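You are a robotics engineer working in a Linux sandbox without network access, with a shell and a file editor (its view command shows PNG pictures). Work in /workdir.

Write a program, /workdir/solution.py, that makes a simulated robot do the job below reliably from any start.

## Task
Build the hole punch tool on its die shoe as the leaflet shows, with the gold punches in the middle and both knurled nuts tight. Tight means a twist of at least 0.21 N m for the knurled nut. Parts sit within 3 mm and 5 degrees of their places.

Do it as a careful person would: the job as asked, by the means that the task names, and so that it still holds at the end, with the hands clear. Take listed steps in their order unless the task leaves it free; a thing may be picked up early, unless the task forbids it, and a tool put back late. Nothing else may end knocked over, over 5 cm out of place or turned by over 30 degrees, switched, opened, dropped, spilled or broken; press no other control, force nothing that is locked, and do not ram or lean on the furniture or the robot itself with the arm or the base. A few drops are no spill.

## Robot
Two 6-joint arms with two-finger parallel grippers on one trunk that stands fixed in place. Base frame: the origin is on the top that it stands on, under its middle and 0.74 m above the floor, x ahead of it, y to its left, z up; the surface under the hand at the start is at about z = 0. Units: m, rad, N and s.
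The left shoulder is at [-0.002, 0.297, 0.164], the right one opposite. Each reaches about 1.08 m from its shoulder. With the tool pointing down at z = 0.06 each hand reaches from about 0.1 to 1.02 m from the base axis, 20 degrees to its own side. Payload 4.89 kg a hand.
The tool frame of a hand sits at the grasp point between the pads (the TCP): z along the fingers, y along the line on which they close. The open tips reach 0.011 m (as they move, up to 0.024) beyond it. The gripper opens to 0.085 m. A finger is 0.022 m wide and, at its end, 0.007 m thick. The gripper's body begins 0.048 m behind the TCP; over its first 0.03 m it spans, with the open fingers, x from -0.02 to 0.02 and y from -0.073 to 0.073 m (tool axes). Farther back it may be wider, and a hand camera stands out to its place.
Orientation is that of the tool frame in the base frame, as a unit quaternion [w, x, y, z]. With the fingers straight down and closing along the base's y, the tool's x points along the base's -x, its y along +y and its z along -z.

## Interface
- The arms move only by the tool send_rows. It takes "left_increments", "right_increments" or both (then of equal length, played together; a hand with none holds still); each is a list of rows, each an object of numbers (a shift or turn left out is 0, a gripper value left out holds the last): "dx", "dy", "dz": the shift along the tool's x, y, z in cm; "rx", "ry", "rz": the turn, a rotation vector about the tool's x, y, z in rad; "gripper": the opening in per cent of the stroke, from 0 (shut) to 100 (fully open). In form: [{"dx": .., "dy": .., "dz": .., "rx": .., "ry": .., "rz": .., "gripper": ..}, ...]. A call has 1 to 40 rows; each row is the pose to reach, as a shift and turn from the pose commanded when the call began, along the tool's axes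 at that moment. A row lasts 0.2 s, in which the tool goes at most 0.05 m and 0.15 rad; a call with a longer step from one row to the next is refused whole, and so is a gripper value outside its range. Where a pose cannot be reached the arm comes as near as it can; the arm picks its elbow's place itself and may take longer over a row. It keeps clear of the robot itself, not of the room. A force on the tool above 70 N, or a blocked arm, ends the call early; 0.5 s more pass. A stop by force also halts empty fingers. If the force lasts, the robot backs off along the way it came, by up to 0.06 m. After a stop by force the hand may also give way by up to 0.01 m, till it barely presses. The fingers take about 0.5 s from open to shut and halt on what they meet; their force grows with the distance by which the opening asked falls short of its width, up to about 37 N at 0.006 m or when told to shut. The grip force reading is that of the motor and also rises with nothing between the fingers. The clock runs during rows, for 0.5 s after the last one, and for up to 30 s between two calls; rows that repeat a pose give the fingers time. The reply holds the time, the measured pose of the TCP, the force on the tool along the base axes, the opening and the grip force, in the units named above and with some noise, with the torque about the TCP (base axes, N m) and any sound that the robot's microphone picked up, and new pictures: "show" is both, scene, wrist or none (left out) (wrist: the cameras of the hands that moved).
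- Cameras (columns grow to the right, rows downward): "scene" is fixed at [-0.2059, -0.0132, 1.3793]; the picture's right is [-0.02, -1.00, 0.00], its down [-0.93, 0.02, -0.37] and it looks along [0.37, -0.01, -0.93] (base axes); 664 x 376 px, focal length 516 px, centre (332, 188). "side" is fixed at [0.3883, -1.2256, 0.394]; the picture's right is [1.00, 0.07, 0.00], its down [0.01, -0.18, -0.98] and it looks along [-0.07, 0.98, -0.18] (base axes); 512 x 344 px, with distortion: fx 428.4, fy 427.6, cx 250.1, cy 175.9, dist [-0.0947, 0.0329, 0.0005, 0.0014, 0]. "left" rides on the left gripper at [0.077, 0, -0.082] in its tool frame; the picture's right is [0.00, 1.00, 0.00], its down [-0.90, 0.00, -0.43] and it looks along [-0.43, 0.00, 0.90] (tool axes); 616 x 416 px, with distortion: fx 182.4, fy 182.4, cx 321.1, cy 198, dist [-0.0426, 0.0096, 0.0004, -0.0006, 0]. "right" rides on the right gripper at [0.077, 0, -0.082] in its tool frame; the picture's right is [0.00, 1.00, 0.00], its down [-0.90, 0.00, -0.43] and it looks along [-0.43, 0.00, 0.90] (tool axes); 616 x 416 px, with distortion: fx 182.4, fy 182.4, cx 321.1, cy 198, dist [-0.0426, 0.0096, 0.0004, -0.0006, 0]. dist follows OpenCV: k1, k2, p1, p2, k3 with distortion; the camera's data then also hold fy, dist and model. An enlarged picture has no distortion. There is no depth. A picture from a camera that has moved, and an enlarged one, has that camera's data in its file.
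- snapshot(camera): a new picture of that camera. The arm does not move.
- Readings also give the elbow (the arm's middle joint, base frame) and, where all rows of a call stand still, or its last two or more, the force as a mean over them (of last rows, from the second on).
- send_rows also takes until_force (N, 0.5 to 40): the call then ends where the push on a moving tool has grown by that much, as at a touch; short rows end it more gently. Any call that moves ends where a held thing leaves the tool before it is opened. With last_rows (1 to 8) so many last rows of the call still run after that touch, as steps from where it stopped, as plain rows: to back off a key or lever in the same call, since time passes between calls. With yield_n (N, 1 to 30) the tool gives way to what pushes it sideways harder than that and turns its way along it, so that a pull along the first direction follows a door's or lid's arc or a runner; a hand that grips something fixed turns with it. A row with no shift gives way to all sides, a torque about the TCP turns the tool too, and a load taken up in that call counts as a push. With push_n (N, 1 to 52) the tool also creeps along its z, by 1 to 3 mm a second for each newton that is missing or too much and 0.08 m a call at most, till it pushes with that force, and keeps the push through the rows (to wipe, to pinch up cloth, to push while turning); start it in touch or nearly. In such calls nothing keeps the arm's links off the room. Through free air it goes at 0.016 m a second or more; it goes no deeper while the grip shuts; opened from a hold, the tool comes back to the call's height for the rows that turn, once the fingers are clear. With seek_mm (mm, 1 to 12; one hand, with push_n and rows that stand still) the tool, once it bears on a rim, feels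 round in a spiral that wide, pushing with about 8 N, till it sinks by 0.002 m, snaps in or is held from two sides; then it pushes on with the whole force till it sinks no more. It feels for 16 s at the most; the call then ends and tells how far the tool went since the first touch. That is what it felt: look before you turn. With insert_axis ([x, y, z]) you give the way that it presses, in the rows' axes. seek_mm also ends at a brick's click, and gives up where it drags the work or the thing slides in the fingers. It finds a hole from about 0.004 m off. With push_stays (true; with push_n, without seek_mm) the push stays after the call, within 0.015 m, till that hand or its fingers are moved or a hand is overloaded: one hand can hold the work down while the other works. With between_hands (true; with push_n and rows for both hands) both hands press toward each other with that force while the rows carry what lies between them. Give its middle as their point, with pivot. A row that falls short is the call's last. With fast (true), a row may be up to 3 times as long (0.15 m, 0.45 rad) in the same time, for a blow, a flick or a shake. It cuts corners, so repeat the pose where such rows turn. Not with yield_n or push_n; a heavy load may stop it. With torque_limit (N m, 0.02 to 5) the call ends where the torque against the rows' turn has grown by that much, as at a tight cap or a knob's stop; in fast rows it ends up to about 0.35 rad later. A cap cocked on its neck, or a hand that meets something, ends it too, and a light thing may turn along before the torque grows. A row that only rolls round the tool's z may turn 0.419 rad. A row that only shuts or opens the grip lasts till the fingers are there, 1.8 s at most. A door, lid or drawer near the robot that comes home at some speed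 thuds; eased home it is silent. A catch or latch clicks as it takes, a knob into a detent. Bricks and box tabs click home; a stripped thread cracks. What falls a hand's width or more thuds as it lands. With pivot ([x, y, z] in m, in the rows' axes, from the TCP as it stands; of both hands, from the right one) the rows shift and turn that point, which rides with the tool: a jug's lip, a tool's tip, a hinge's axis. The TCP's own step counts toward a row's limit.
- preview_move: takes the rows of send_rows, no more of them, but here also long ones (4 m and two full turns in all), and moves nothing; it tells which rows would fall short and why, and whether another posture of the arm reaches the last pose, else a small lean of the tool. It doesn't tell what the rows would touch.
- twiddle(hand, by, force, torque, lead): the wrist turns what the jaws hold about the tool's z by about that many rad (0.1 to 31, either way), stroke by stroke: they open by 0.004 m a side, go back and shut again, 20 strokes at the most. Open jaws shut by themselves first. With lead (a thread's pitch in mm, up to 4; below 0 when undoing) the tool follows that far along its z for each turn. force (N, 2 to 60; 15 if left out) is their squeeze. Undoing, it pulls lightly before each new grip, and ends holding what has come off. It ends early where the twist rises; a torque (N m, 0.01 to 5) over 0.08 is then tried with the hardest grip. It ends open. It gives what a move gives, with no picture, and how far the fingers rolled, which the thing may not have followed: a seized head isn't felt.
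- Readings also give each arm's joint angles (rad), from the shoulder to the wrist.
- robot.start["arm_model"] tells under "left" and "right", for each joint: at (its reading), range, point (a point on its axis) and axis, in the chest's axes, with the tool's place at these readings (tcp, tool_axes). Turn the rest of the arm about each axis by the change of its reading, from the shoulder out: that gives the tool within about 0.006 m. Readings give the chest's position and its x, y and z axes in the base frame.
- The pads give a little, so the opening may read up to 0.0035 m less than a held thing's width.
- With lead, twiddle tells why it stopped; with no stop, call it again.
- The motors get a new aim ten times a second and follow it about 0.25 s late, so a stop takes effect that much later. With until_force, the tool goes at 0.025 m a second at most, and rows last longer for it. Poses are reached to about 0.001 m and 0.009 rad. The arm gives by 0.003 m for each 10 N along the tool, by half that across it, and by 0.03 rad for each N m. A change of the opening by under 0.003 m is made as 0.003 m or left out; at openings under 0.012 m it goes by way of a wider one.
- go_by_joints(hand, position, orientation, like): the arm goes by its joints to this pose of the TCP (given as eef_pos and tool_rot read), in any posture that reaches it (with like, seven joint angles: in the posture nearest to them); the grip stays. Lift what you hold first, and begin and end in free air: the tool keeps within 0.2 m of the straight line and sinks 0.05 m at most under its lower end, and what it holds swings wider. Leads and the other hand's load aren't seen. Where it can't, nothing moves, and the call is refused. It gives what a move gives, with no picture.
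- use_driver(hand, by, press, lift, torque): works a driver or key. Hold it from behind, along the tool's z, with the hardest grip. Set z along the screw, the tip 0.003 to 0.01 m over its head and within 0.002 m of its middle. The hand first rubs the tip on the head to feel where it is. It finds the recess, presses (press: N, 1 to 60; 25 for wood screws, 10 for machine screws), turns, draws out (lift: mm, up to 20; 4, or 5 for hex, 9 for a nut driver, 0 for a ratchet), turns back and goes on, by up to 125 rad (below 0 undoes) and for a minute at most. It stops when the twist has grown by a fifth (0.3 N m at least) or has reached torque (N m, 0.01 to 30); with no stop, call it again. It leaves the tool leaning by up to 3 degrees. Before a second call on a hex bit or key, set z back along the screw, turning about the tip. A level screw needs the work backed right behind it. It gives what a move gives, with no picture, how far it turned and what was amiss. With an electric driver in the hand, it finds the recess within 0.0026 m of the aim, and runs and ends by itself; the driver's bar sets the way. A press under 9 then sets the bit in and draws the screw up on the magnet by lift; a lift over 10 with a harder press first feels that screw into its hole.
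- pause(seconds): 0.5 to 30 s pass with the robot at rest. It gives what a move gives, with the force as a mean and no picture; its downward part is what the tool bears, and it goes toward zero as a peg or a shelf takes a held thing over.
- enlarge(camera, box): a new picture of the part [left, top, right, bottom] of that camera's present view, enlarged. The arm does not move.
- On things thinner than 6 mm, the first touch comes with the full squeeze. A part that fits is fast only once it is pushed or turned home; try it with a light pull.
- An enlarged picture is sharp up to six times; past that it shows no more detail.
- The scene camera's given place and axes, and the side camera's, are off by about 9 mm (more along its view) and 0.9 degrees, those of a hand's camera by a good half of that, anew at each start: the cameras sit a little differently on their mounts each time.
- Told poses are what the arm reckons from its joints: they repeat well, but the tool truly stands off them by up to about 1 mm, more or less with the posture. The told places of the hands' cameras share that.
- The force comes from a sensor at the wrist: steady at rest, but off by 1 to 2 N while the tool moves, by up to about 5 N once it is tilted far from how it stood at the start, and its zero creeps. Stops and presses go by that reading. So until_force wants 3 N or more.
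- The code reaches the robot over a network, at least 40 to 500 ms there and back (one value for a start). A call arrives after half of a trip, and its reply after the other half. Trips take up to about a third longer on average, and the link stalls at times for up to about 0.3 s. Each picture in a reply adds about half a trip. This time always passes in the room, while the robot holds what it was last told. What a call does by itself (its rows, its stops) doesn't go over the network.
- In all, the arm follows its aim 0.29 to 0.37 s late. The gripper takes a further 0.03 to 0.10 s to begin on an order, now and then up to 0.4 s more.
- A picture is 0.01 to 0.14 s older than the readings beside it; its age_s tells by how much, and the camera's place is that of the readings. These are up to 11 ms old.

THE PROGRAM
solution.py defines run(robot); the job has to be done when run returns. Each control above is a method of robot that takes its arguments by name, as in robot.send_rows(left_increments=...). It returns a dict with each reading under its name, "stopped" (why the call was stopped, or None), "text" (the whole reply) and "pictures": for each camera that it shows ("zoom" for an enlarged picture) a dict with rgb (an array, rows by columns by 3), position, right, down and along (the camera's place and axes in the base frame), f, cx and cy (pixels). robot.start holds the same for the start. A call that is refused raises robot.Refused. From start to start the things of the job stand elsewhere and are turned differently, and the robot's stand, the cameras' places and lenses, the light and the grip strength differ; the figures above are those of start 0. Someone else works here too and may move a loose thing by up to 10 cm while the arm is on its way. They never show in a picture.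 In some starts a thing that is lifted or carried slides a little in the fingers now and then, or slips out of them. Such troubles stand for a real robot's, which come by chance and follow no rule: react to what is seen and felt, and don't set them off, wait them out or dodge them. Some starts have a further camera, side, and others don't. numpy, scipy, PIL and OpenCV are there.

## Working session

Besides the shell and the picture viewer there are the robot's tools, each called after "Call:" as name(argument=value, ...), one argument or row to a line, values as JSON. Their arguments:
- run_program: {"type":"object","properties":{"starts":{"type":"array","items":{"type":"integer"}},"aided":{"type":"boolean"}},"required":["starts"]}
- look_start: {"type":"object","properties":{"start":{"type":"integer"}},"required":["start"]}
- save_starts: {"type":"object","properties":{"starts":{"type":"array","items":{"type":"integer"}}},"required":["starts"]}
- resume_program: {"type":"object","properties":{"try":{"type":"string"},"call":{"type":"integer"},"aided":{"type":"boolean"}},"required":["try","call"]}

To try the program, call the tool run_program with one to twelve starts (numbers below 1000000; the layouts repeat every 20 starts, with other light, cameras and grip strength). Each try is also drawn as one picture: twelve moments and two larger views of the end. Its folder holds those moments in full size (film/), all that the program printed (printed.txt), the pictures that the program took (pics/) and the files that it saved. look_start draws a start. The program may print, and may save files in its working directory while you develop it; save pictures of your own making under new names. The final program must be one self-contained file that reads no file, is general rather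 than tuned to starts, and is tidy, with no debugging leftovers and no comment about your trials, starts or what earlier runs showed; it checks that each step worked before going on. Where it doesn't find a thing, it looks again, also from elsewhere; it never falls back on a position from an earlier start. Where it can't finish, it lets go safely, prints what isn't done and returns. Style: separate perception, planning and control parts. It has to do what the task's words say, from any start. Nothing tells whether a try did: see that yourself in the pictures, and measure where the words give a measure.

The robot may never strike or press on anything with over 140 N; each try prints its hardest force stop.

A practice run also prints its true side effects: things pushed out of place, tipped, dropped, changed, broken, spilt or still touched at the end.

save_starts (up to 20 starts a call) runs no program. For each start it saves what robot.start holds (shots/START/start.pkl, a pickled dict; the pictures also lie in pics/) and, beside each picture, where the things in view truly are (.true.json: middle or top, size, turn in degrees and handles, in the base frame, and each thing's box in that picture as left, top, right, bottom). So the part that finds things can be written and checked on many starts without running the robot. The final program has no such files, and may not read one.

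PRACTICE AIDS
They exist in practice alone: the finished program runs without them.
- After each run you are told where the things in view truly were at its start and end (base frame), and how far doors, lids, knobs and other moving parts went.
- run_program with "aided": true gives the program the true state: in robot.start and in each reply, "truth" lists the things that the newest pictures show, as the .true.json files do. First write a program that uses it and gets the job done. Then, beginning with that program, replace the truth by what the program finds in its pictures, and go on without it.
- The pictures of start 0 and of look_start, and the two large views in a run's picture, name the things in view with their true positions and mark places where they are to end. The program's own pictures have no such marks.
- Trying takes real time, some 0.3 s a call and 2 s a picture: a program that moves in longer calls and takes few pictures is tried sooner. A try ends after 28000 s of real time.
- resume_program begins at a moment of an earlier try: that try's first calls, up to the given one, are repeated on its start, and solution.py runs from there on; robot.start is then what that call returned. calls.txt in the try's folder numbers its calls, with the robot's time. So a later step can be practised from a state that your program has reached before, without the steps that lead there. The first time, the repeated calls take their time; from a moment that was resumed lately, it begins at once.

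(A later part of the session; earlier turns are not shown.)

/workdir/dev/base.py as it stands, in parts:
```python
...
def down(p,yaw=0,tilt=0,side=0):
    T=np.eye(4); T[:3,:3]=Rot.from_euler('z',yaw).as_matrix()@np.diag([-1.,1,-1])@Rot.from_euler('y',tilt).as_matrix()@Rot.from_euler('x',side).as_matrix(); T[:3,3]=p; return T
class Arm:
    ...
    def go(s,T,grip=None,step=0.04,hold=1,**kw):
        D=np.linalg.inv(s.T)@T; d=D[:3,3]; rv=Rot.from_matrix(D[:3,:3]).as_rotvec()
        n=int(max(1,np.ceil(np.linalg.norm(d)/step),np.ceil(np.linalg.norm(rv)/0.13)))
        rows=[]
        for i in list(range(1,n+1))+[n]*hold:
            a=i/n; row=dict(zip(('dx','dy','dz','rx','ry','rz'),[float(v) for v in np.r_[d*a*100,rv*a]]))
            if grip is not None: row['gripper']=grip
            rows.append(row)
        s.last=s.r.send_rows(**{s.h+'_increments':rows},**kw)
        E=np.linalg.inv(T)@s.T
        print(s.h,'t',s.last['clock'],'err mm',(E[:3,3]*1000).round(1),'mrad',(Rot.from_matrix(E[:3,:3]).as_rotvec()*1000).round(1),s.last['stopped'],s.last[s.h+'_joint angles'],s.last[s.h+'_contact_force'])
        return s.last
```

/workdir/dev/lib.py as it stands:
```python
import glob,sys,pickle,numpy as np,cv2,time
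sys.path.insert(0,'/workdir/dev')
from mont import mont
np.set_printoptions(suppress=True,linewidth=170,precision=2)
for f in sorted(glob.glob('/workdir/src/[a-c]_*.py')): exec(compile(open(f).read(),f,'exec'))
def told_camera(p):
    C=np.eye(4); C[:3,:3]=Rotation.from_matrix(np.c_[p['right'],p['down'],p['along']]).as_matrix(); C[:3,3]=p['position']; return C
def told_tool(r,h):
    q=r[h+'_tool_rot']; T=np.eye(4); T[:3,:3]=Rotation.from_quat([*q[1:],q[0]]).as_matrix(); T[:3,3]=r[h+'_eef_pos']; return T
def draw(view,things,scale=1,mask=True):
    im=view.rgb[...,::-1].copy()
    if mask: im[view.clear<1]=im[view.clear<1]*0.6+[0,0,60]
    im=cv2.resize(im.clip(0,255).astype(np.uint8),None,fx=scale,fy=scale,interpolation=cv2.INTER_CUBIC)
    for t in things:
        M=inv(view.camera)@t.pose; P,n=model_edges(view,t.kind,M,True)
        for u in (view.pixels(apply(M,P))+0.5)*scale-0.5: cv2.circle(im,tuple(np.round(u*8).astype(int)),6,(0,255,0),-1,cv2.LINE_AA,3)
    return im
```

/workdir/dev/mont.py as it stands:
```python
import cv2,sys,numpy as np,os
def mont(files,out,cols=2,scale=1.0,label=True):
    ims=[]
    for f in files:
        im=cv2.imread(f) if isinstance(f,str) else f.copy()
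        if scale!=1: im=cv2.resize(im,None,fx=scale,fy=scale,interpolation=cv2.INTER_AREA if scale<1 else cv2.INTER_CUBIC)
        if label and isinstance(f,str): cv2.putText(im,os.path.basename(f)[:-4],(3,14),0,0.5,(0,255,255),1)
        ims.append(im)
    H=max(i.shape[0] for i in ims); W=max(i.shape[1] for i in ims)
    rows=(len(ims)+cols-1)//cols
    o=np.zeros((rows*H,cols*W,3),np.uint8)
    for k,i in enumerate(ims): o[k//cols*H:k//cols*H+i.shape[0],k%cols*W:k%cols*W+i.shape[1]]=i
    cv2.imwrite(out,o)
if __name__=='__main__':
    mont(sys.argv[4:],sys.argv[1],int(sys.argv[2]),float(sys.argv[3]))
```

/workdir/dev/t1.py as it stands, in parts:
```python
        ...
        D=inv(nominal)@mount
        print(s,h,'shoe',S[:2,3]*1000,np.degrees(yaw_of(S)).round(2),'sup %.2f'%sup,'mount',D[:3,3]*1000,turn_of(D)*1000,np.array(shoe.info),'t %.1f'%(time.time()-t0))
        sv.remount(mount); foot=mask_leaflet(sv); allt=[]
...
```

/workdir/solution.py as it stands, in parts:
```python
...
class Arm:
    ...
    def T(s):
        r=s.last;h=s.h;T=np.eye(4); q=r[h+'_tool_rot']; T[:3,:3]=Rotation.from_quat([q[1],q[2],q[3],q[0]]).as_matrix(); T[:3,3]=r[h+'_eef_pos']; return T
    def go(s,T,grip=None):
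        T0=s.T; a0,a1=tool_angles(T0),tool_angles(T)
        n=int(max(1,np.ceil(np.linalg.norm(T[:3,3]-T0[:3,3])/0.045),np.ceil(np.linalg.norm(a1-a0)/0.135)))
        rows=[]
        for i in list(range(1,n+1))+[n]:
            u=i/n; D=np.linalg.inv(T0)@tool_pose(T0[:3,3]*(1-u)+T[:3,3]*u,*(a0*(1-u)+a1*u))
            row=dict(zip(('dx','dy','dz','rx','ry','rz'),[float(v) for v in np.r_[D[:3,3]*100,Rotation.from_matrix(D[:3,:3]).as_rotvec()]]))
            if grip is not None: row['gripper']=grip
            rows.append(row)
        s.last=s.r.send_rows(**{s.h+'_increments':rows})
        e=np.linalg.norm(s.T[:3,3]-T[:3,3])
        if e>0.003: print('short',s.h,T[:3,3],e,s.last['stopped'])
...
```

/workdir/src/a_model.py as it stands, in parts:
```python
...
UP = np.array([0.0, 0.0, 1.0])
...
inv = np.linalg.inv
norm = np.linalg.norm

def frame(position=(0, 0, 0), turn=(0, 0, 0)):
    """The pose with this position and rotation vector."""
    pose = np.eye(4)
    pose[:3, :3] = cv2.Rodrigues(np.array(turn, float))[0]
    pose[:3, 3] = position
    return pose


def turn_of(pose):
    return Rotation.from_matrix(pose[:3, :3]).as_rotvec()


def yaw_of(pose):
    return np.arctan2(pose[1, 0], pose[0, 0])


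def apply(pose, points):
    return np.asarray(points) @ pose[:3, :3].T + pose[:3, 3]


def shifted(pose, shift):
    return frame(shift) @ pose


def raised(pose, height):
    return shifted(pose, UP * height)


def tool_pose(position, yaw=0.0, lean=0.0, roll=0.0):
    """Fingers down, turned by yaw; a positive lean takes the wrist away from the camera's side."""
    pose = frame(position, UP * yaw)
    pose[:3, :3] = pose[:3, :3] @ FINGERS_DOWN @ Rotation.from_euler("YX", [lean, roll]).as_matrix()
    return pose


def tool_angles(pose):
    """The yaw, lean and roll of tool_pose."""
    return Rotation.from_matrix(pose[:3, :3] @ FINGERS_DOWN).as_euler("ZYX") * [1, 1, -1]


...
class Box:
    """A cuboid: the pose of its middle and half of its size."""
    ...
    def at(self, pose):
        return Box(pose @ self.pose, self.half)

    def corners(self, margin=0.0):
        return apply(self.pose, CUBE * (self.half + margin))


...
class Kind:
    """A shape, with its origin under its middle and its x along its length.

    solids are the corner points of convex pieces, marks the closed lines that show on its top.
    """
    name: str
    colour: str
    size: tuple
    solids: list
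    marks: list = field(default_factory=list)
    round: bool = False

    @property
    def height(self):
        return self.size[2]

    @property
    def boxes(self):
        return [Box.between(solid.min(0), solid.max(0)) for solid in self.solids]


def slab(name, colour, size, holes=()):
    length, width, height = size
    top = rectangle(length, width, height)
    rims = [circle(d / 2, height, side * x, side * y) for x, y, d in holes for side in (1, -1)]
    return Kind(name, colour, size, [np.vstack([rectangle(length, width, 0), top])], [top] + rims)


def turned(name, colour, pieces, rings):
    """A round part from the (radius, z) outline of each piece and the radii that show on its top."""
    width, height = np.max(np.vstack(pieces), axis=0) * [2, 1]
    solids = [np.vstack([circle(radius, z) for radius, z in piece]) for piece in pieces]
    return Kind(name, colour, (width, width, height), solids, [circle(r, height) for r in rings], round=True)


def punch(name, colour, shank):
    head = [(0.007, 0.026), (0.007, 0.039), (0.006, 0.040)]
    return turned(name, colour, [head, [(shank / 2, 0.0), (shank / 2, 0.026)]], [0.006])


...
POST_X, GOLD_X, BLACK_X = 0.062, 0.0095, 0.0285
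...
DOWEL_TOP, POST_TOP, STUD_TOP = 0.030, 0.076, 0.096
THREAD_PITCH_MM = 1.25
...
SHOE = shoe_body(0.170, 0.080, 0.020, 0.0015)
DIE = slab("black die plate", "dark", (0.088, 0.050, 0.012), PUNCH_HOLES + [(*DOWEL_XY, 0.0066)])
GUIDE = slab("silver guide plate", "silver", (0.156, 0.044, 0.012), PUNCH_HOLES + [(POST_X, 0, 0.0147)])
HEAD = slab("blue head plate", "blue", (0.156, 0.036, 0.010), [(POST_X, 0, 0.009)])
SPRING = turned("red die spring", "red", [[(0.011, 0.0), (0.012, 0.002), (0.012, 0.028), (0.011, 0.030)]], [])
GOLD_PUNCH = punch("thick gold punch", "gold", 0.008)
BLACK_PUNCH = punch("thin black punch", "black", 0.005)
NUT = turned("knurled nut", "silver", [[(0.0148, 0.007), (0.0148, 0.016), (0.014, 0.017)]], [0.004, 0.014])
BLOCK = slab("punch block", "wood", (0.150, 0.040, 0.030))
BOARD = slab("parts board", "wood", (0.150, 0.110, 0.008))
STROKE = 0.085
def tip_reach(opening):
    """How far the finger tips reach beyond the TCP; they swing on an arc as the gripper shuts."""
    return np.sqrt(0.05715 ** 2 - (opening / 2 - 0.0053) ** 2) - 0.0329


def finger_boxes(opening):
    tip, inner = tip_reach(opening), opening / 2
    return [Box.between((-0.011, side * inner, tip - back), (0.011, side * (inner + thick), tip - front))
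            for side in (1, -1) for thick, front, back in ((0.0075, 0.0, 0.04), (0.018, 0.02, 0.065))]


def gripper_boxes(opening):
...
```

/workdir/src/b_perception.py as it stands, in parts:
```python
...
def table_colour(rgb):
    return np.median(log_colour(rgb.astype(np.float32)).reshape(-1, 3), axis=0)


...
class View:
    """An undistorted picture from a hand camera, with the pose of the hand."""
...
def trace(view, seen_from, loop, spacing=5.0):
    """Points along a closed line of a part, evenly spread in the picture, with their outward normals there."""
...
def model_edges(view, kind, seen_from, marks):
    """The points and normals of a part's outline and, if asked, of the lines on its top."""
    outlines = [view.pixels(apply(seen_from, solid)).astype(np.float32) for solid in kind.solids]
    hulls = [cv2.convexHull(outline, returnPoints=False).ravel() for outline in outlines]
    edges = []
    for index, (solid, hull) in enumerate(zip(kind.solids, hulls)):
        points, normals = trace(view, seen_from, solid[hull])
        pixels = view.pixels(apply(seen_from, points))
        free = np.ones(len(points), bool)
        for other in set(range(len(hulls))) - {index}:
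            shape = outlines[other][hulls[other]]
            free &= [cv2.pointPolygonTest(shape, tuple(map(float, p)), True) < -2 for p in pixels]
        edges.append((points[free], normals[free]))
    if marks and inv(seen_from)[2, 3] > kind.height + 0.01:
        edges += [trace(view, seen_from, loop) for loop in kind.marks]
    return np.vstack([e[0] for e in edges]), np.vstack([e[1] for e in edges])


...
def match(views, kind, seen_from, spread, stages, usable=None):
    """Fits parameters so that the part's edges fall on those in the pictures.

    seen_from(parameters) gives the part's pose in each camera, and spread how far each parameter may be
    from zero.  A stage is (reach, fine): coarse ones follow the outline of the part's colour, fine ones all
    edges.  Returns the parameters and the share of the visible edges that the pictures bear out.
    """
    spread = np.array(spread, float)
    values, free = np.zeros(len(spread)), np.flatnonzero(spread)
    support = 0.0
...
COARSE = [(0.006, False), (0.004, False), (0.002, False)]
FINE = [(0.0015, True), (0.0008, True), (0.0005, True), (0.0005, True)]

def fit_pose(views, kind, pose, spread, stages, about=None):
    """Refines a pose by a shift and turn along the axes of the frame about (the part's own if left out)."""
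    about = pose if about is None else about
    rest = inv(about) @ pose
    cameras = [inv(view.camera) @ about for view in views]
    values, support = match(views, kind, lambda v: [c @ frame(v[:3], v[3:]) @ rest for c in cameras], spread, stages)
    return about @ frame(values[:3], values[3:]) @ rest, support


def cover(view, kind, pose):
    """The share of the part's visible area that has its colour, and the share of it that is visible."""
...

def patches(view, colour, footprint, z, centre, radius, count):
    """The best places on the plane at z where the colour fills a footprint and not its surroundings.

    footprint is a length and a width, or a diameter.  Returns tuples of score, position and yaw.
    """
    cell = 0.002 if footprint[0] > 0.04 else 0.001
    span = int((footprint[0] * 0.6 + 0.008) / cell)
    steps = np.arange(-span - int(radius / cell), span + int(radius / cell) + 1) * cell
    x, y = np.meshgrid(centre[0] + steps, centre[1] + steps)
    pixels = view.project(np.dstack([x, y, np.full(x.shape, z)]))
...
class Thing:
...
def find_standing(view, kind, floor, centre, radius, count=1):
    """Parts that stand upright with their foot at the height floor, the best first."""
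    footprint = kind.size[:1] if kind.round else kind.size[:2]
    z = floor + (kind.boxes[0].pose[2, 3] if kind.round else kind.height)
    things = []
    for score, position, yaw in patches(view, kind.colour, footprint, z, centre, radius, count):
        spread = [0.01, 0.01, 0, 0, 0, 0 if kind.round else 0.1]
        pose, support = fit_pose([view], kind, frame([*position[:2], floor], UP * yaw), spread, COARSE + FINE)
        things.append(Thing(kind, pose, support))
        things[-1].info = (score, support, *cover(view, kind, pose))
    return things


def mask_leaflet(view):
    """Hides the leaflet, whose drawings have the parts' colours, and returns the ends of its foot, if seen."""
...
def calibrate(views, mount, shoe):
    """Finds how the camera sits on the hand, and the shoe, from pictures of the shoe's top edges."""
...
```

```bash
cd /workdir && python3 - <<'E'
s=open('src/a_model.py').read()
s=s.replace('''    solids are the corner points of convex pieces, marks the closed lines that show on its top.
    """''','''    solids are the corner points of convex pieces and marks the closed lines that show on its top.  The sides
    of a shiny part mirror what is round it, so only its top has its colour.  The finger tips may go down to
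    the height grip_z.
    """''')
s=s.replace('''    round: bool = False
''','''    round: bool = False
    shiny: bool = False
    grip_z: float = 0.002
''')
s=s.replace("def slab(name, colour, size, holes=()):","def slab(name, colour, size, holes=(), **traits):").replace("top])], [top] + rims)","top])], [top] + rims, **traits)")
s=s.replace("def turned(name, colour, pieces, rings):","def turned(name, colour, pieces, rings, **traits):").replace("for r in rings], round=True)","for r in rings], True, **traits)")
s=s.replace("(shank / 2, 0.026)]], [0.006])","(shank / 2, 0.026)]], [0.006], shiny=True, grip_z=0.028)")
s=s.replace("[(POST_X, 0, 0.0147)])","[(POST_X, 0, 0.0147)], shiny=True)")
s=s.replace("(0.011, 0.030)]], [])","(0.011, 0.030)]], [],\n                grip_z=0.014)")
s=s.replace("[0.004, 0.014])","[0.014, 0.004],\n             shiny=True, grip_z=0.005)")
open('src/a_model.py','w').write(s)
s=open('src/b_perception.py').read()
s=s.replace('''    outlines = [view.pixels(apply(seen_from, solid)).astype(np.float32) for solid in kind.solids]
    hulls''','''    if kind.shiny and not marks:
        return trace(view, seen_from, kind.marks[0])
    outlines = [view.pixels(apply(seen_from, solid)).astype(np.float32) for solid in kind.solids]
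    hulls''')
s=s.replace("def fit_pose(views, kind, pose, spread, stages, about=None):","def fit_pose(views, kind, pose, spread, stages, about=None, usable=None):")
s=s.replace("for c in cameras], spread, stages)","for c in cameras], spread, stages,\n                            usable)")
s=s.replace("z = floor + (kind.boxes[0].pose[2, 3] if kind.round else kind.height)","z = floor + (kind.height / 2 if kind is SPRING else kind.height)")
s=s.replace("spread, COARSE + FINE)\n        things","spread, COARSE + FINE,\n                                 usable=lambda p: p[:, 2] > kind.boxes[0].corners()[:, 2].min() - 1e-4)\n        things")
s=s.replace("for solid in kind.solids]\n    for outline in outlines:\n        paint","for solid in (kind.marks[:1] if kind.shiny else kind.solids)]\n    for outline in outlines:\n        paint")
open('src/b_perception.py','w').write(s)
E
cat > src/c_planning.py <<'E'
# =============================================================================
# Planning
# =============================================================================

LEANS = (0.0, 0.2, -0.2, 0.35, -0.35, 0.5, -0.5)
WRIST_ROOM = 0.275


def gap(ours, theirs):
    """A lower bound of the distance between two sets of boxes; below zero where they overlap."""
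    if not ours or not theirs:
        return np.inf
    a, b = np.array([box.pose for box in ours])[:, None], np.array([box.pose for box in theirs])[None]
    half_a, half_b = np.array([box.half for box in ours])[:, None], np.array([box.half for box in theirs])[None]
    a, b = np.broadcast_arrays(a, b)
    axes_a, axes_b = a[..., :3, :3].swapaxes(2, 3), b[..., :3, :3].swapaxes(2, 3)
    crossed = np.cross(axes_a[:, :, :, None], axes_b[:, :, None]).reshape(*a.shape[:2], 9, 3)
    axes = np.concatenate([axes_a, axes_b, crossed], axis=2)
    apart = (abs(axes @ (b - a)[..., :3, 3:]) - abs(axes @ a[..., :3, :3]) @ half_a[..., None]
             - abs(axes @ b[..., :3, :3]) @ half_b[..., None])[..., 0]
    lengths = norm(axes, axis=3)
    return np.where(lengths > 1e-3, apart / np.maximum(lengths, 1e-3), -np.inf).max(axis=2).min()


def swept(boxes, poses):
    return [box.at(pose) for pose in poses for box in boxes]


def between(start, goal, step, turn):
    """Tool poses from just after start to goal; the yaw never passes the far side, where the wrist's stop is."""
    first, last = tool_angles(start), tool_angles(goal)
    way = goal[:3, 3] - start[:3, 3]
    count = int(max(1, np.ceil(norm(way) / step), np.ceil(norm(last - first) / turn)))
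    return [tool_pose(start[:3, 3] + way * k / count, *(first + (last - first) * k / count))
            for k in range(1, count + 1)]


def at_height(pose, z):
    return raised(pose, z - pose[2, 3])


def plan_way(start, goal, body, obstacles):
    """Waypoints up, across at the lowest height that is clear, and down."""
    best, best_gap = None, -np.inf
    lowest = max(start[2, 3], goal[2, 3])
    for z in np.arange(lowest, max(lowest, 0.34) + 0.01, 0.02):
        way = [at_height(start, z), at_height(goal, z), goal]
        room = gap(swept(body, way[:1] + between(way[0], way[1], 0.02, 0.15)), obstacles)
        if room > 0.015:
            return way
        if room > best_gap + 0.002:
            best, best_gap = way, room
    return best


def shoe_boxes(shoe):
    boxes = SHOE.boxes + [Box.between((-0.105, -0.015, 0), (0.105, 0.015, 0.012))]
    for side in (1, -1):
        x = side * POST_X
        boxes += [Box.between((x - 0.007, -0.007, 0), (x + 0.007, 0.007, POST_TOP)),
                  Box.between((x - 0.004, -0.004, 0), (x + 0.004, 0.004, STUD_TOP))]
    return [box.at(shoe) for box in boxes]


def leaflet_box(foot):
    """The leaflet's front sheet, which leans back from its foot, and the room behind it."""
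    way = foot[1] - foot[0]
    standing = frame((foot[0] + foot[1]) / 2, UP * (np.arctan2(way[1], way[0]) - np.pi / 2))
    half = norm(way) / 2 + 0.005
    return Box.between((0, -half, 0), (0.19, half, 0.29)).at(standing @ frame(turn=(0, 0.33, 0)))


@dataclass
class Seat:
    """A place on the shoe: the height of the part's foot there, and the height at which it first meets its guide."""
    kind: Kind
    x: float
    z: float
    entry: float
    label: str

    def pose(self, shoe):
        return shoe @ frame((self.x, 0, self.z))


def assembly_order():
    sides = (("right", 1), ("left", -1))
    return ([Seat(DIE, 0, 0.020, DOWEL_TOP, "die plate")]
            + [Seat(SPRING, s * POST_X, 0.020, STUD_TOP, f"{side} spring") for side, s in sides]
            + [Seat(GUIDE, 0, 0.050, STUD_TOP, "guide plate")]
            + [Seat(GOLD_PUNCH, s * GOLD_X, 0.036, 0.062, f"{side} gold punch") for side, s in sides]
            + [Seat(BLACK_PUNCH, s * BLACK_X, 0.036, 0.062, f"{side} black punch") for side, s in sides]
            + [Seat(HEAD, 0, POST_TOP, STUD_TOP, "head plate")]
            + [Seat(NUT, s * POST_X, 0.086, STUD_TOP, f"{side} nut") for side, s in sides])


@dataclass
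class Grasp:
    tool: np.ndarray
    held: np.ndarray
    width: float
    opening: float
    cost: float


def grasp_pose(point, yaw, lean, width, floor):
    """The tool with its axis through the point, as deep as the finger tips can go without passing floor."""
    pose = tool_pose(point, yaw, lean)
    bite = (point[2] - floor - 0.011 * abs(np.sin(lean))) / np.cos(lean)
    return pose @ frame((0, 0, bite - tip_reach(width)))


def set_down_pose(kind, place, held, yaw):
    """The tool pose that brings the held part to its place, with the tool's yaw nearest to the one wanted."""
    tool = place @ inv(held)
    spin = yaw - tool_angles(tool)[0]
    return place @ frame(turn=UP * (spin if kind.round else np.pi * np.round(spin / np.pi))) @ inv(held)


def plan_grasps(thing, base, obstacles, place, place_obstacles):
    """Grasps that keep clear both where the part is and at its place, the best first."""
    kind, side = thing.kind, np.sign(base[1])
    width = kind.size[1]
    floor = thing.pose[2, 3] + kind.grip_z
    point = apply(thing.pose, UP * (kind.grip_z + kind.height) / 2)
    spins = np.arange(0, 2 * np.pi, np.pi / 12 if kind.round else np.pi)
    options = []
    for yaw, lean in itertools.product((yaw_of(thing.pose) + spins + np.pi) % (2 * np.pi) - np.pi, LEANS):
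        tool = grasp_pose(point, yaw, lean, width, floor)
        wrist = apply(tool, (0, 0, -0.25))
        if -1.9 < -side * yaw < 2.7:
            cramped = max(0, WRIST_ROOM - norm(wrist[:2] - base[:2]))
            options.append((4 * abs(lean) + 0.2 * abs(yaw + side * np.pi / 2) + 100 * cramped, tool))
    grasps = []
    for cost, tool in sorted(options, key=lambda option: option[0])[:80]:
        held = inv(tool) @ thing.pose
        for spare in (0.024, 0.012):
            opening = min(width + spare, STROKE)
            body = gripper_boxes(opening) + finger_boxes(width)
            room = gap(swept(body, [tool, raised(tool, 0.03), raised(tool, 0.06)]), obstacles)
            if room > 0.0015:
                final = set_down_pose(kind, place, held, -side * np.pi / 2)
                if gap(swept(gripper_boxes(width), [final]), place_obstacles) > 0.001:
                    grasps.append(Grasp(tool, held, width, opening, cost + 12 * (0.024 - spare)))
                break
    return sorted(grasps, key=lambda grasp: grasp.cost)


def plan_free_spot(near, obstacles):
    """A place on the table with room round it."""
    spots = [frame((x, y, 0)) for x in np.arange(0.16, 0.46, 0.02) for y in np.arange(-0.34, 0.35, 0.02)]
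    room = [Box.between((-0.045, -0.045, 0), (0.045, 0.045, 0.15))]
    spots.sort(key=lambda spot: norm(spot[:2, 3] - near[:2]))
    return next((spot for spot in spots if gap(swept(room, [spot]), obstacles) > 0.005), None)


E
cat > src/d_control.py <<'E'
# =============================================================================
# Control
# =============================================================================

class Setback(Exception):
    """A step did not work this time."""


def told_pose(reading, hand):
    w, x, y, z = reading[hand + "_tool_rot"]
    return frame(reading[hand + "_eef_pos"], Rotation.from_quat([x, y, z, w]).as_rotvec())


def told_camera(picture):
    axes = np.c_[picture["right"], picture["down"], picture["along"]]
    return frame(picture["position"], Rotation.from_matrix(axes).as_rotvec())


class Arm:
    """One arm with its gripper and camera."""

    def __init__(self, robot, hand):
        self.robot, self.hand, self.reading = robot, hand, robot.start
        self.base = np.array(robot.start["arm_model"][hand]["point"][0])
        self.side = np.sign(self.base[1])
        self.lens = robot.start["pictures"][hand]
        self.aim = self.pose
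        self.told_mount = self.mount = inv(self.pose) @ told_camera(self.lens)
        self.table = None
        self.shoe = None

    @property
    def pose(self):
        return told_pose(self.reading, self.hand)

    @property
    def width(self):
        return self.reading[self.hand + "_width"]

    @property
    def force(self):
        return np.array(self.reading[self.hand + "_contact_force"])

    def rows(self, poses, opening=None):
        rows = []
        for pose in poses:
            step = inv(self.aim) @ pose
            row = dict(zip(("dx", "dy", "dz", "rx", "ry", "rz"), np.r_[step[:3, 3] * 100, turn_of(step)].tolist()))
            if opening is not None:
                row["gripper"] = float(np.clip(100 * opening / STROKE, 0, 100))
            rows.append(row)
        return {self.hand + "_increments": rows}

    def take(self, reading, aim=None):
        """Keeps a reply, and the commanded pose, which is never far from that of a free arm."""
        self.reading = reading
        pose = self.pose
        if aim is None or reading["stopped"]:
            self.aim = pose
        else:
            turn = np.clip(turn_of(aim @ inv(pose)), -0.007, 0.007)
            self.aim = frame(turn=turn) @ pose
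            self.aim[:3, 3] = pose[:3, 3] + np.clip(aim[:3, 3] - pose[:3, 3], -0.0006, 0.0006)
        return reading["stopped"]

    def send(self, poses, opening=None, **options):
        """Moves through the poses; returns why it was stopped, or None."""
        for first in range(0, len(poses), 40):
            batch = poses[first:first + 40]
            stopped = self.take(self.robot.send_rows(**self.rows(batch, opening), **options), batch[-1])
            if stopped:
                return stopped
        return None

    def move(self, *waypoints, opening=None, step=0.035):
        poses = [self.aim]
        for waypoint in waypoints:
            poses += between(poses[-1], waypoint, step, 0.13)
        stopped = self.send(poses[1:] + poses[-1:], opening)
        if stopped:
            raise Setback(f"the {self.hand} arm was stopped: {stopped}")
        if norm(self.pose[:3, 3] - poses[-1][:3, 3]) > 0.004:
            raise Setback(f"the {self.hand} arm fell short")

    def feel(self, goal, force, step=0.002):
        """Moves slowly, till the push has grown by force; returns whether it touched."""
        return self.send(between(self.aim, goal, step, 0.03), until_force=force)

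    def grip(self, opening):
        self.send([self.aim] * 3, opening)

    def reaches(self, poses):
        return "fall short" not in self.robot.preview_move(**self.rows(poses))["text"]

    def look(self, points=None):
        """A picture of the points, as large as it can be, or else of all that lies before the fingers."""
        lens = self.lens
        size = np.array(lens["rgb"].shape[1::-1], float)
        if points is None:
            low, high = size * [0.22, 0], size * [0.82, 0.6]
        else:
            seen = apply(inv(self.pose @ self.mount), points)
            pixels = seen[:, :2] / np.maximum(seen[:, 2:], 0.02) * lens["f"] + [lens["cx"], lens["cy"]]
            span = size * np.clip(np.max((np.ptp(pixels, axis=0) + 16) / size), 1 / 5, 1)
            low = np.clip((pixels.min(0) + pixels.max(0) - span) / 2, 0, size - span)
            high = low + span
        picture = self.robot.enlarge(camera=self.hand, box=[int(v) for v in (*low, *high)])["pictures"]["zoom"]
        tool = told_camera(picture) @ inv(self.told_mount)
        tool[:3, 3] = self.pose[:3, 3]
        if self.table is None:
            self.table = table_colour(picture["rgb"])
        return View(picture, tool, self.width, self.mount, self.table)


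def around(thing, margin):
    return np.vstack([box.corners(margin) for box in thing.boxes])


FLOORS = {DIE: 0, GUIDE: 0, HEAD: 0, SPRING: 0.008, NUT: 0.008, GOLD_PUNCH: 0.004, BLACK_PUNCH: 0.004, BLOCK: 0, BOARD: 0}


class Job:
    def __init__(self, robot):
        self.robot = robot
        self.arms = [Arm(robot, "left"), Arm(robot, "right")]
        self.loose, self.built, self.leaflet = [], [], {}

    def home(self, arm):
        return tool_pose((0.33, arm.side * 0.26, 0.34))

    def obstacles(self, arm, but=None):
        boxes = shoe_boxes(arm.shoe) + list(self.leaflet.values())
        boxes += [box.at(seat.pose(arm.shoe)) for seat in self.built for box in seat.kind.boxes]
        return boxes + [box for thing in self.loose if thing is not but for box in thing.boxes]

    def travel(self, arm, goal, opening=None, load=()):
        body = gripper_boxes(arm.width) + list(load)
        arm.move(*plan_way(arm.aim, goal, body, self.obstacles(arm)), opening=opening)

    def start(self):
        for arm in self.arms:
            arm.move(at_height(arm.aim, max(arm.aim[2, 3], 0.34)), self.home(arm), opening=STROKE)
        for arm in self.arms:
            view = arm.look()
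            mask_leaflet(view)
            shoe = find_standing(view, SHOE, 0, (0.33, 0), 0.3)[0]
            views = []
            for yaw, aside, height in ((0, 0, 0.30), (1, 0.06, 0.32), (1, 0.06, 0.225), (0, 0, 0.225), (-1, -0.06, 0.225)):
                tool = tool_pose((0, 0, 0), -arm.side * yaw * np.pi / 2)
                eye = shoe.pose[:3, 3] + [0, arm.side * aside, height]
                arm.move(shifted(tool, eye - (tool @ arm.mount)[:3, 3]))
                views.append(arm.look(around(shoe, 0.012)))
            arm.mount, arm.shoe, support = calibrate(views, arm.mount, shoe.pose)
            note("shoe", arm.hand, arm.shoe[:2, 3] * 1000, np.degrees(yaw_of(arm.shoe)), support)
            arm.move(raised(arm.aim, 0.05), self.home(arm))
            view = arm.look()
            keep("survey", arm, view)
            foot = mask_leaflet(view)
            if foot is not None:
                self.leaflet[arm] = leaflet_box(foot)
            for kind, floor in FLOORS.items():
                if (kind in (DIE, GUIDE, HEAD)) == (arm.side > 0):
                    self.loose += find_standing(view, kind, floor, (0.3, arm.side * 0.2), 0.3, 2 if kind.round else 1)

    def in_hand(self, arm, kind, held, tag):
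        thing = Thing(kind, arm.pose @ held)
        view = arm.look(around(thing, 0.008))
        pose, support = fit_pose([view], kind, view.tool @ held, [0.005, 0.001, 0.005, 0.01, 0.1, 0.01],
                                 COARSE[1:] + FINE, about=view.tool)
        d = inv(view.tool) @ pose
        keep(tag, arm, view, kind, view.tool @ held, pose)
        note("  ", tag, "shift", (d[:3, 3] - held[:3, 3]) * 1000, "turn", turn_of(d @ inv(held)) * 1000, "sup %.2f" % support,
             "w %.1f" % (arm.width * 1000), "F", arm.force, arm.reading[arm.hand + "_ft_torque"])
        return d

    def pick(self, arm, thing, place):
        kind = thing.kind
        for _ in range(4):
            grasps = plan_grasps(thing, arm.base, self.obstacles(arm, thing), place, self.obstacles(arm, thing))
            for n, grasp in enumerate(grasps[:12]):
                hover = raised(grasp.tool, 0.06)
                high = at_height(hover, max(arm.aim[2, 3], hover[2, 3]))
                if arm.reaches(between(arm.aim, high, 0.3, 1.0) + [hover, grasp.tool]):
                    break
            else:
                raise Setback(f"no grasp of {len(grasps)}")
            self.travel(arm, hover, grasp.opening)
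            view = arm.look(around(thing, 0.015))
            found = find_standing(view, kind, FLOORS[kind] if thing.pose[2, 3] > 0.001 else 0, thing.pose[:2, 3], 0.012)
            keep("hover", arm, view, kind, thing.pose, found[0].pose if found else None)
            if not found or found[0].quality < 0.5:
                raise Setback("gone")
            moved = norm(found[0].pose[:2, 3] - thing.pose[:2, 3])
            spin = 0 if kind.round else (yaw_of(found[0].pose) - yaw_of(thing.pose) + np.pi / 2) % np.pi - np.pi / 2
            thing.pose = frame(found[0].pose[:3, 3], UP * (yaw_of(thing.pose) + spin))
            note("   grasp", n, np.round(tool_angles(grasp.tool), 2), grasp.opening, "moved %.1f" % (moved * 1000), np.array(found[0].info))
            if moved < 0.003:
                break
        tool = thing.pose @ inv(grasp.held)
        arm.move(raised(tool, 0.03))
        if arm.feel(tool, 6, 0.004):
            raise Setback("touched on the way down")
        before = arm.pose
        arm.grip(0)
        note("   gripped w %.1f" % (arm.width * 1000), arm.force, arm.reading[arm.hand + "_grip_force"], (arm.pose - tool)[:3, 3] * 1000)
        held = inv(before) @ thing.pose
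        held[1, 3] = 0
        self.in_hand(arm, kind, held, "closed")
        self.loose.remove(thing)
        arm.move(raised(arm.aim, 0.045), step=0.015)
        self.in_hand(arm, kind, held, "lifted")
        return held

    def put(self, arm, kind, held, place, entry):
        final = set_down_pose(kind, place, held, -arm.side * np.pi / 2)
        rise = entry - place[2, 3] + 0.005
        self.travel(arm, raised(final, rise), load=[box.at(held) for box in kind.boxes])
        seen = self.in_hand(arm, kind, held, "over")
        if not kind.round:
            held = seen
            final = set_down_pose(kind, place, held, -arm.side * np.pi / 2)
            arm.move(raised(final, rise))
        note("   off", (arm.pose - raised(final, rise))[:3, 3] * 1000, turn_of(arm.pose @ inv(final)) * 1000)
        for _ in range(3):
            stopped = arm.feel(at_height(arm.aim, final[2, 3] - 0.003), 6)
            left = arm.pose[2, 3] - final[2, 3]
            note("   down: left %.1f" % (left * 1000), (arm.pose - final)[:2, 3] * 1000, arm.force, arm.reading[arm.hand + "_ft_torque"], stopped and stopped[:25])
            if left < 0.0015 or kind is NUT:
                break
            r = arm.robot.send_rows(**arm.rows([arm.aim] * 3), push_n=12, seek_mm=4, insert_axis=(arm.aim[:3, :3].T @ -UP).tolist())
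            arm.take(r)
            note("   seek", r["stopped"], extra(r), (arm.pose - final)[:3, 3] * 1000, arm.force)
        if kind is NUT and entry > 0.05:
            for _ in range(4):
                r = arm.robot.twiddle(hand=arm.hand, by=31, force=15, torque=0.35, lead=THREAD_PITCH_MM)
                arm.take(r)
                note("   twiddle", r["stopped"], extra(r), (arm.pose - final)[:3, 3] * 1000, tool_angles(arm.pose), arm.width)
                if arm.pose[2, 3] - final[2, 3] < 0.001:
                    break
        arm.grip(kind.size[1] + 0.014)
        arm.move(raised(arm.aim, 0.06))
        thing = Thing(kind, place)
        keep("placed", arm, arm.look(around(thing, 0.015)), kind, place)

    def build(self):
        self.start()
        last = None
        for seat in assembly_order():
            note(seat.label, self.arms[0].reading["clock"])
            thing = next(t for t in self.loose if t.kind is seat.kind)
            arm = self.arms[0 if thing.pose[1, 3] > 0 else 1]
            if last not in (None, arm):
                self.travel(last, self.home(last))
            last = arm
            held = self.pick(arm, thing, seat.pose(arm.shoe))
            if seat.kind is NUT and abs(held[2, 2]) < 0.995:
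                spot = plan_free_spot(np.array([0.33, arm.side * 0.12]), self.obstacles(arm))
                self.put(arm, NUT, held, spot, 0.003)
                self.loose.append(Thing(NUT, spot))
                held = self.pick(arm, self.loose[-1], seat.pose(arm.shoe))
            self.put(arm, seat.kind, held, seat.pose(arm.shoe), seat.entry)
            self.built.append(seat)
        self.travel(last, self.home(last))


def run(robot):
    try:
        Job(robot).build()
    except Setback as setback:
        print("Not done:", setback)
E
cat > dev/debug.py <<'E'


# ---- development only
import pickle, traceback
np.set_printoptions(suppress=True, linewidth=200, precision=2)
KEPT = []
LINES = []
def note(*a): LINES.append(' '.join(('%.3f' % x if isinstance(x, float) else str(x)) for x in a))
def extra(r): return {k: v for k, v in r.items() if not k.startswith(('left', 'right', 'chest')) and k not in ('text', 'pictures', 'stopped', 'truth')}
def keep(tag, arm, view, kind=None, *poses):
    KEPT.append(dict(tag=tag, hand=arm.hand, rgb=view.rgb.astype(np.uint8), f=view.focal, cx=view.centre[0], cy=view.centre[1], tool=view.tool,
                     opening=view.opening, mount=arm.mount, table=arm.table, shoe=arm.shoe, kind=kind and kind.name, poses=poses, line=len(LINES)))
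_run = run
def run(robot):
    try: _run(robot)
    except Exception: print(traceback.format_exc()[-700:])
    finally:
        pickle.dump(KEPT, open('kept.pkl', 'wb')); open('notes.txt', 'w').write('\n'.join(LINES) + '\n')
E
cat > build.sh <<'E'
#!/bin/bash
cd /workdir
if [ "$1" = final ]; then cat src/*.py | python3 dev/strip.py > solution.py; else cat src/*.py dev/debug.py > solution.py; fi
python3 -m py_compile solution.py && wc -l solution.py
E
chmod +x build.sh; ./build.sh; python3 dev/t1.py | grep "'H'"
```

```text
937 solution.py
('H', 'black die plate', True) 8 mean [-0.39 -0.4 ] sd [0.41 0.45] min [0.94 0.79 0.96 1.  ] max [0.99 1.   0.99 1.  ]
('H', 'blue head plate', True) 8 mean [-0.48 -0.26] sd [0.54 0.4 ] min [0.92 0.95 0.97 1.  ] max [0.98 1.   0.97 1.  ]
('H', 'knurled nut', True) 16 mean [0.06 0.14] sd [0.38 0.41] min [0.77 0.83 0.8  1.  ] max [0.86 0.99 0.9  1.  ]
('H', 'red die spring', True) 16 mean [-0.03  0.12] sd [0.3  0.37] min [0.69 0.8  0.88 1.  ] max [0.9  1.   0.93 1.  ]
('H', 'silver guide plate', True) 8 mean [-0.3  -0.24] sd [0.49 0.7 ] min [0.87 0.87 0.92 1.  ] max [0.92 1.   0.93 1.  ]
('H', 'thick gold punch', True) 16 mean [0.1  0.04] sd [0.61 1.78] min [0.89 0.37 0.95 1.  ] max [0.95 0.98 1.   1.  ]
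('H', 'thin black punch', True) 16 mean [-0.2   0.46] sd [0.42 0.47] min [0.89 0.78 0.98 1.  ] max [0.95 0.9  0.99 1.  ]
```

Call:
run_program(
  starts=[0],
)

```text
start 0: the program ran to its end; ended at 79 s after 45 calls; force stops 0; side effects: none; picture: runs/008_start0/film.png
truly, at the start (base frame, m): black die plate middle [0.174, 0.135, 0.006], turned -75.0 degrees; silver guide plate middle [0.304, 0.244, 0.006], turned -110.0 degrees; blue head plate middle [0.405, 0.237, 0.005], turned -104.0 degrees; thin black punch middle [0.402, -0.221, 0.024], turned -60.0 degrees; thick gold punch middle [0.439, -0.283, 0.024], turned -60.0 degrees; thick gold punch middle [0.384, -0.19, 0.024], turned -60.0 degrees; thin black punch middle [0.42, -0.252, 0.024], turned -60.0 degrees; red die spring middle [0.244, -0.057, 0.023], turned -61.0 degrees; red die spring middle [0.279, -0.12, 0.023], turned -61.0 degrees; knurled nut middle [0.197, -0.083, 0.017], turned -61.0 degrees; knurled nut middle [0.231, -0.146, 0.017], turned -61.0 degrees; leaflet middle [0.604, 0.099, 0.133], turned -102.0 degrees; punch block middle [0.411, -0.236, 0.015], turned -60.0 degrees
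truly, at the end (base frame, m): black die plate middle [0.33, 0.02, 0.026], turned -90.0 degrees; silver guide plate middle [0.304, 0.244, 0.006], turned -110.0 degrees; blue head plate middle [0.405, 0.237, 0.005], turned -104.0 degrees; thin black punch middle [0.402, -0.221, 0.024], turned -60.0 degrees; thick gold punch middle [0.439, -0.283, 0.024], turned -60.0 degrees; thick gold punch middle [0.384, -0.19, 0.024], turned -60.0 degrees; thin black punch middle [0.42, -0.252, 0.024], turned -60.0 degrees; red die spring middle [0.244, -0.057, 0.023], turned -61.0 degrees; red die spring middle [0.279, -0.12, 0.023], turned -61.0 degrees; knurled nut middle [0.197, -0.083, 0.017], turned -61.0 degrees; knurled nut middle [0.231, -0.146, 0.017], turned -61.0 degrees; punch block middle [0.411, -0.236, 0.015], turned -60.0 degrees; parts board middle [0.239, -0.101, 0.011], turned -61.0 degrees; leaflet middle [0.604, 0.099, 0.133], turned -102.0 degrees
Not done: no grasp of 0
```

```bash
cd /workdir && cat runs/008_start0/notes.txt; cat > dev/show.py <<'E'
from lib import *
KINDS={k.name:k for k in (DIE,GUIDE,HEAD,SPRING,GOLD_PUNCH,BLACK_PUNCH,NUT,BLOCK,BOARD,SHOE)}
def load(run):
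    run=glob.glob(f'/workdir/runs/{run}*')[0] if not run.startswith('/') else run
    return pickle.load(open(run+'/kept.pkl','rb'))
def view_of(e): return View(dict(rgb=e['rgb'],f=e['f'],cx=e['cx'],cy=e['cy']),e['tool'],e['opening'],e['mount'],e['table'])
def picture(e,i='',edges=True):
    v=view_of(e); ps=[p for p in e['poses'] if p is not None][-1:]
    im=draw(v,[Thing(KINDS[e['kind']],p) for p in ps] if e['kind'] and edges else [],mask=edges)
    cv2.putText(im,f"{i} {e['tag']} {e['hand']}",(5,20),0,0.6,(0,255,255),2); return im
if __name__=='__main__':
    K=load(sys.argv[1]); sel=sys.argv[2] if len(sys.argv)>2 else ':'
    if sel=='list': print([(i,e['tag'],(e['kind'] or '')[-9:]) for i,e in enumerate(K)]); sys.exit()
    idx=[]
    for s in sel.split(','):
        if ':' in s: a,b=s.split(':'); idx+=list(range(len(K)))[int(a or 0):int(b) if b else None]
        elif s.lstrip('-').isdigit(): idx.append(int(s))
        else: idx+=[i for i,e in enumerate(K) if e['tag']==s]
    n=len(idx); cols=2 if n<=4 else 3 if n<=12 else 4
    mont([picture(K[i],i,len(sys.argv)<4) for i in idx],'/workdir/pics/m.png',cols,{2:1,3:0.75,4:0.6}[cols])
E
python3 dev/show.py 008 1:
```

```text
shoe left [330.27  19.95] -90.281 0.957
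shoe right [330.89  19.91] -89.847 0.972
die plate 26.200
   grasp 0 [-1.31  0.   -0.  ] 0.074 moved 1.6 [0.95 0.94 0.96 1.  ]
   gripped w 50.2 [ 0.1 -0.1  0.2] 37.100 [-0.33 -0.08 -0.05]
   closed shift [ 0.    0.31 -0.38] turn [1.31 4.78 1.58] sup 0.98 w 50.2 F [ 0.1 -0.1  0.2] [-0.08, -0.23, 0.04]
   lifted shift [ 0.1   0.26 -0.56] turn [3.29 6.43 3.95] sup 1.00 w 50.2 F [ 0.1 -0.1 -4.3] [0.0, 0.02, -0.01]
   over shift [ 0.07  0.28 -0.53] turn [1.99 6.7  3.64] sup 0.95 w 50.2 F [ 0.1  0.3 -3.3] [-0.01, 0.01, -0.01]
   off [0.19 0.19 0.43] [-1.59  1.76 -2.9 ]
   down: left 0.5 [ 0.19 -0.51] [ 0.2  0.  -2.9] [0.04, 0.05, 0.01] stopped in row 9 (left ha
right spring 72.900
```

View /workdir/pics/m.png

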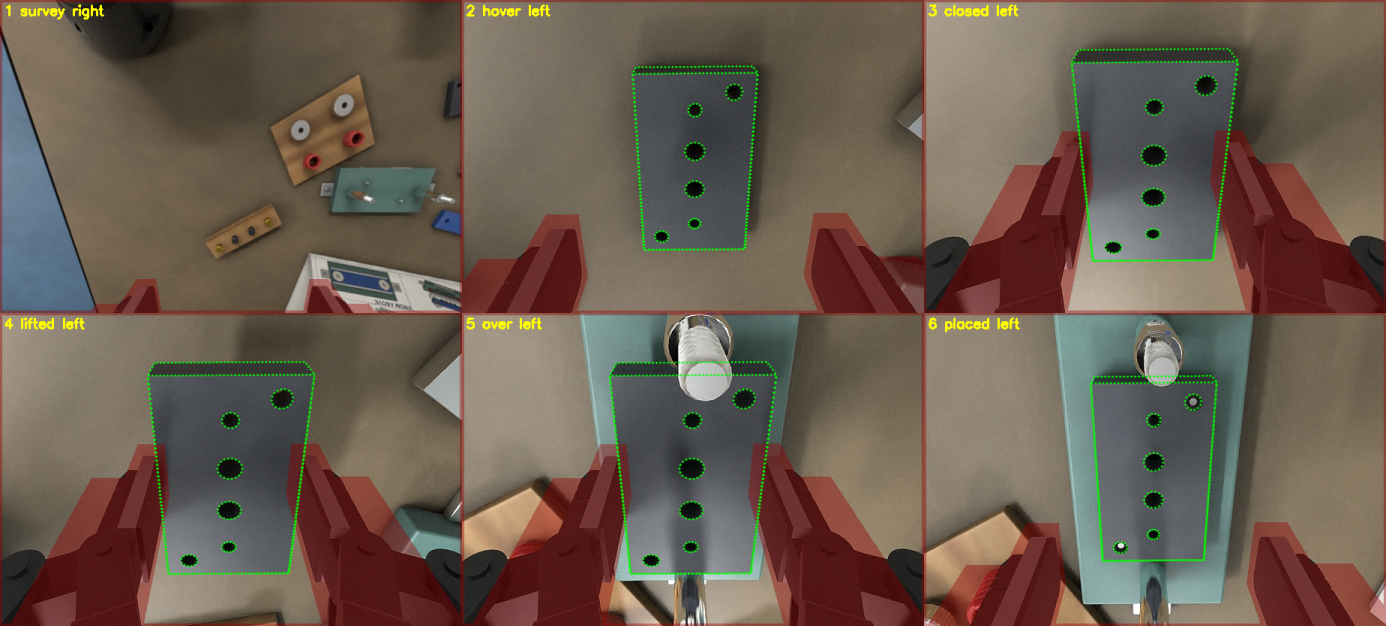

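```bash
cd /workdir && cat > dev/t2.py <<'E'
from show import *
K=load('008'); 
for e in K[:2]:
    v=view_of(e); print(mask_leaflet(v))
S=e['shoe']
for k,f in ((SPRING,.008),(NUT,.008),(BOARD,0),(BLOCK,0)):
    for t in find_standing(v,k,f,(0.3,-0.2),0.3,2): print(k.name,t.pose[:3,3]*1000,np.array(t.info))
t=find_standing(v,SPRING,.008,(0.3,-0.2),0.3,2)[0]
tool=grasp_pose(apply(t.pose,UP*0.022),1.5,0,0.024,0.022); held=inv(tool)@t.pose
f=set_down_pose(SPRING,S@frame((0.062,0,0.02)),held,np.pi/2); print(f[:3,3]*1000)
for b in gripper_boxes(0.024): print([round(gap([b.at(f)],[o])*1000,1) for o in shoe_boxes(S)+[DIE.boxes[0].at(raised(S,0.02))]])
E
python3 dev/t2.py
```

```text
(array([ 0.47, -0.09,  0.  ]), array([0.56, 0.32, 0.  ]))
(array([ 0.47, -0.08,  0.  ]), array([0.55, 0.28, 0.  ]))
red die spring [ 278.45 -120.11    8.  ] [0.85 0.79 0.85 1.  ]
red die spring [243.93 -57.27   8.  ] [0.76 0.82 0.88 1.  ]
knurled nut [196.85 -83.76   8.  ] [0.84 0.76 0.86 1.  ]
knurled nut [ 231.5  -146.83    8.  ] [0.83 0.81 0.85 1.  ]
parts board [ 238.37 -101.93    0.  ] [0.83 0.94 0.88 1.  ]
parts board [ 418.04 -236.78    0.  ] [0.48 0.13 0.5  1.  ]
punch block [272.86 -96.27   0.  ] [0.61 0.55 0.89 1.  ]
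punch block [ 411.73 -236.16    0.  ] [0.55 0.99 0.95 1.  ]
[331.06 -42.09  57.86]
[np.float64(14.0), np.float64(22.0), np.float64(5.0), np.float64(8.0), np.float64(106.0), np.float64(109.0), np.float64(6.9)]
[np.float64(34.0), np.float64(42.0), np.float64(5.0), np.float64(8.0), np.float64(106.0), np.float64(109.0), np.float64(22.0)]
[np.float64(14.0), np.float64(22.0), np.float64(5.0), np.float64(8.0), np.float64(106.0), np.float64(109.0), np.float64(7.0)]
[np.float64(34.0), np.float64(42.0), np.float64(5.0), np.float64(8.0), np.float64(106.0), np.float64(109.0), np.float64(22.0)]
[np.float64(77.9), np.float64(85.9), np.float64(21.9), np.float64(1.9), np.float64(97.0), np.float64(100.0), np.float64(65.9)]
[np.float64(118.9), np.float64(126.9), np.float64(62.9), np.float64(42.9), np.float64(62.9), np.float64(65.0), np.float64(106.9)]
[np.float64(117.9), np.float64(125.9), np.float64(61.9), np.float64(41.9), np.float64(157.0), np.float64(160.0), np.float64(105.9)]
[np.float64(162.9), np.float64(170.9), np.float64(106.9), np.float64(86.9), np.float64(106.9), np.float64(86.9), np.float64(150.9)]
```

```bash
cd /workdir && python3 - <<'E'
s=open('src/b_perception.py').read()
s=s.replace("centre, radius, count):\n        spread","centre, radius, count + 2):\n        spread")
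s=s.replace('''        things.append(Thing(kind, pose, support))
        things[-1].info = (score, support, *cover(view, kind, pose))
    return things
''','''        if all(norm(pose[:2, 3] - other.pose[:2, 3]) > 0.008 for other in things):
            things.append(Thing(kind, pose, support * np.sqrt(score * cover(view, kind, pose)[0])))
            things[-1].info = (score, support, *cover(view, kind, pose))
    return sorted(things, key=lambda thing: -thing.quality)[:count]
''')
s=s.replace("COARSE + FINE,\n","COARSE[1 if kind.round else 0:] + FINE,\n")
open('src/b_perception.py','w').write(s)
s=open('src/a_model.py').read()
s=s.replace("grip_z=0.014","grip_z=0.016")
open('src/a_model.py','w').write(s)
E
./build.sh
```

```text
938 solution.py
```

Call:
run_program(
  starts=[0],
)

```text
start 0: the program ran to its end; ended at 218 s after 112 calls; force stops 0; side effects: none; picture: runs/009_start0/film.png
truly, at the start (base frame, m): black die plate middle [0.174, 0.135, 0.006], turned -75.0 degrees; silver guide plate middle [0.304, 0.244, 0.006], turned -110.0 degrees; blue head plate middle [0.405, 0.237, 0.005], turned -104.0 degrees; thin black punch middle [0.402, -0.221, 0.024], turned -60.0 degrees; thick gold punch middle [0.439, -0.283, 0.024], turned -60.0 degrees; thick gold punch middle [0.384, -0.19, 0.024], turned -60.0 degrees; thin black punch middle [0.42, -0.252, 0.024], turned -60.0 degrees; red die spring middle [0.244, -0.057, 0.023], turned -61.0 degrees; red die spring middle [0.279, -0.12, 0.023], turned -61.0 degrees; knurled nut middle [0.197, -0.083, 0.017], turned -61.0 degrees; knurled nut middle [0.231, -0.146, 0.017], turned -61.0 degrees; leaflet middle [0.604, 0.099, 0.133], turned -102.0 degrees; punch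 block middle [0.411, -0.236, 0.015], turned -60.0 degrees
truly, at the end (base frame, m): black die plate middle [0.33, 0.02, 0.026], turned -89.0 degrees; silver guide plate middle [0.33, 0.093, 0.084], turned -87.0 degrees; blue head plate middle [0.405, 0.237, 0.005], turned -104.0 degrees; thin black punch middle [0.402, -0.221, 0.024], turned -60.0 degrees; thick gold punch middle [0.33, 0.01, 0.04], turned -39.0 degrees; thick gold punch middle [0.384, -0.19, 0.024], turned -60.0 degrees; thin black punch middle [0.42, -0.252, 0.024], turned -60.0 degrees; red die spring middle [0.33, 0.081, 0.035], turned -67.0 degrees; red die spring middle [0.331, -0.043, 0.035], turned -68.0 degrees; knurled nut middle [0.197, -0.083, 0.017], turned -61.0 degrees; knurled nut middle [0.231, -0.146, 0.017], turned -61.0 degrees; parts board middle [0.239, -0.101, 0.011], turned -61.0 degrees; leaflet middle [0.604, 0.099, 0.133], turned -102.0 degrees; punch block middle [0.411, -0.236, 0.015], turned -60.0 degrees
Not done: no grasp of 0
```

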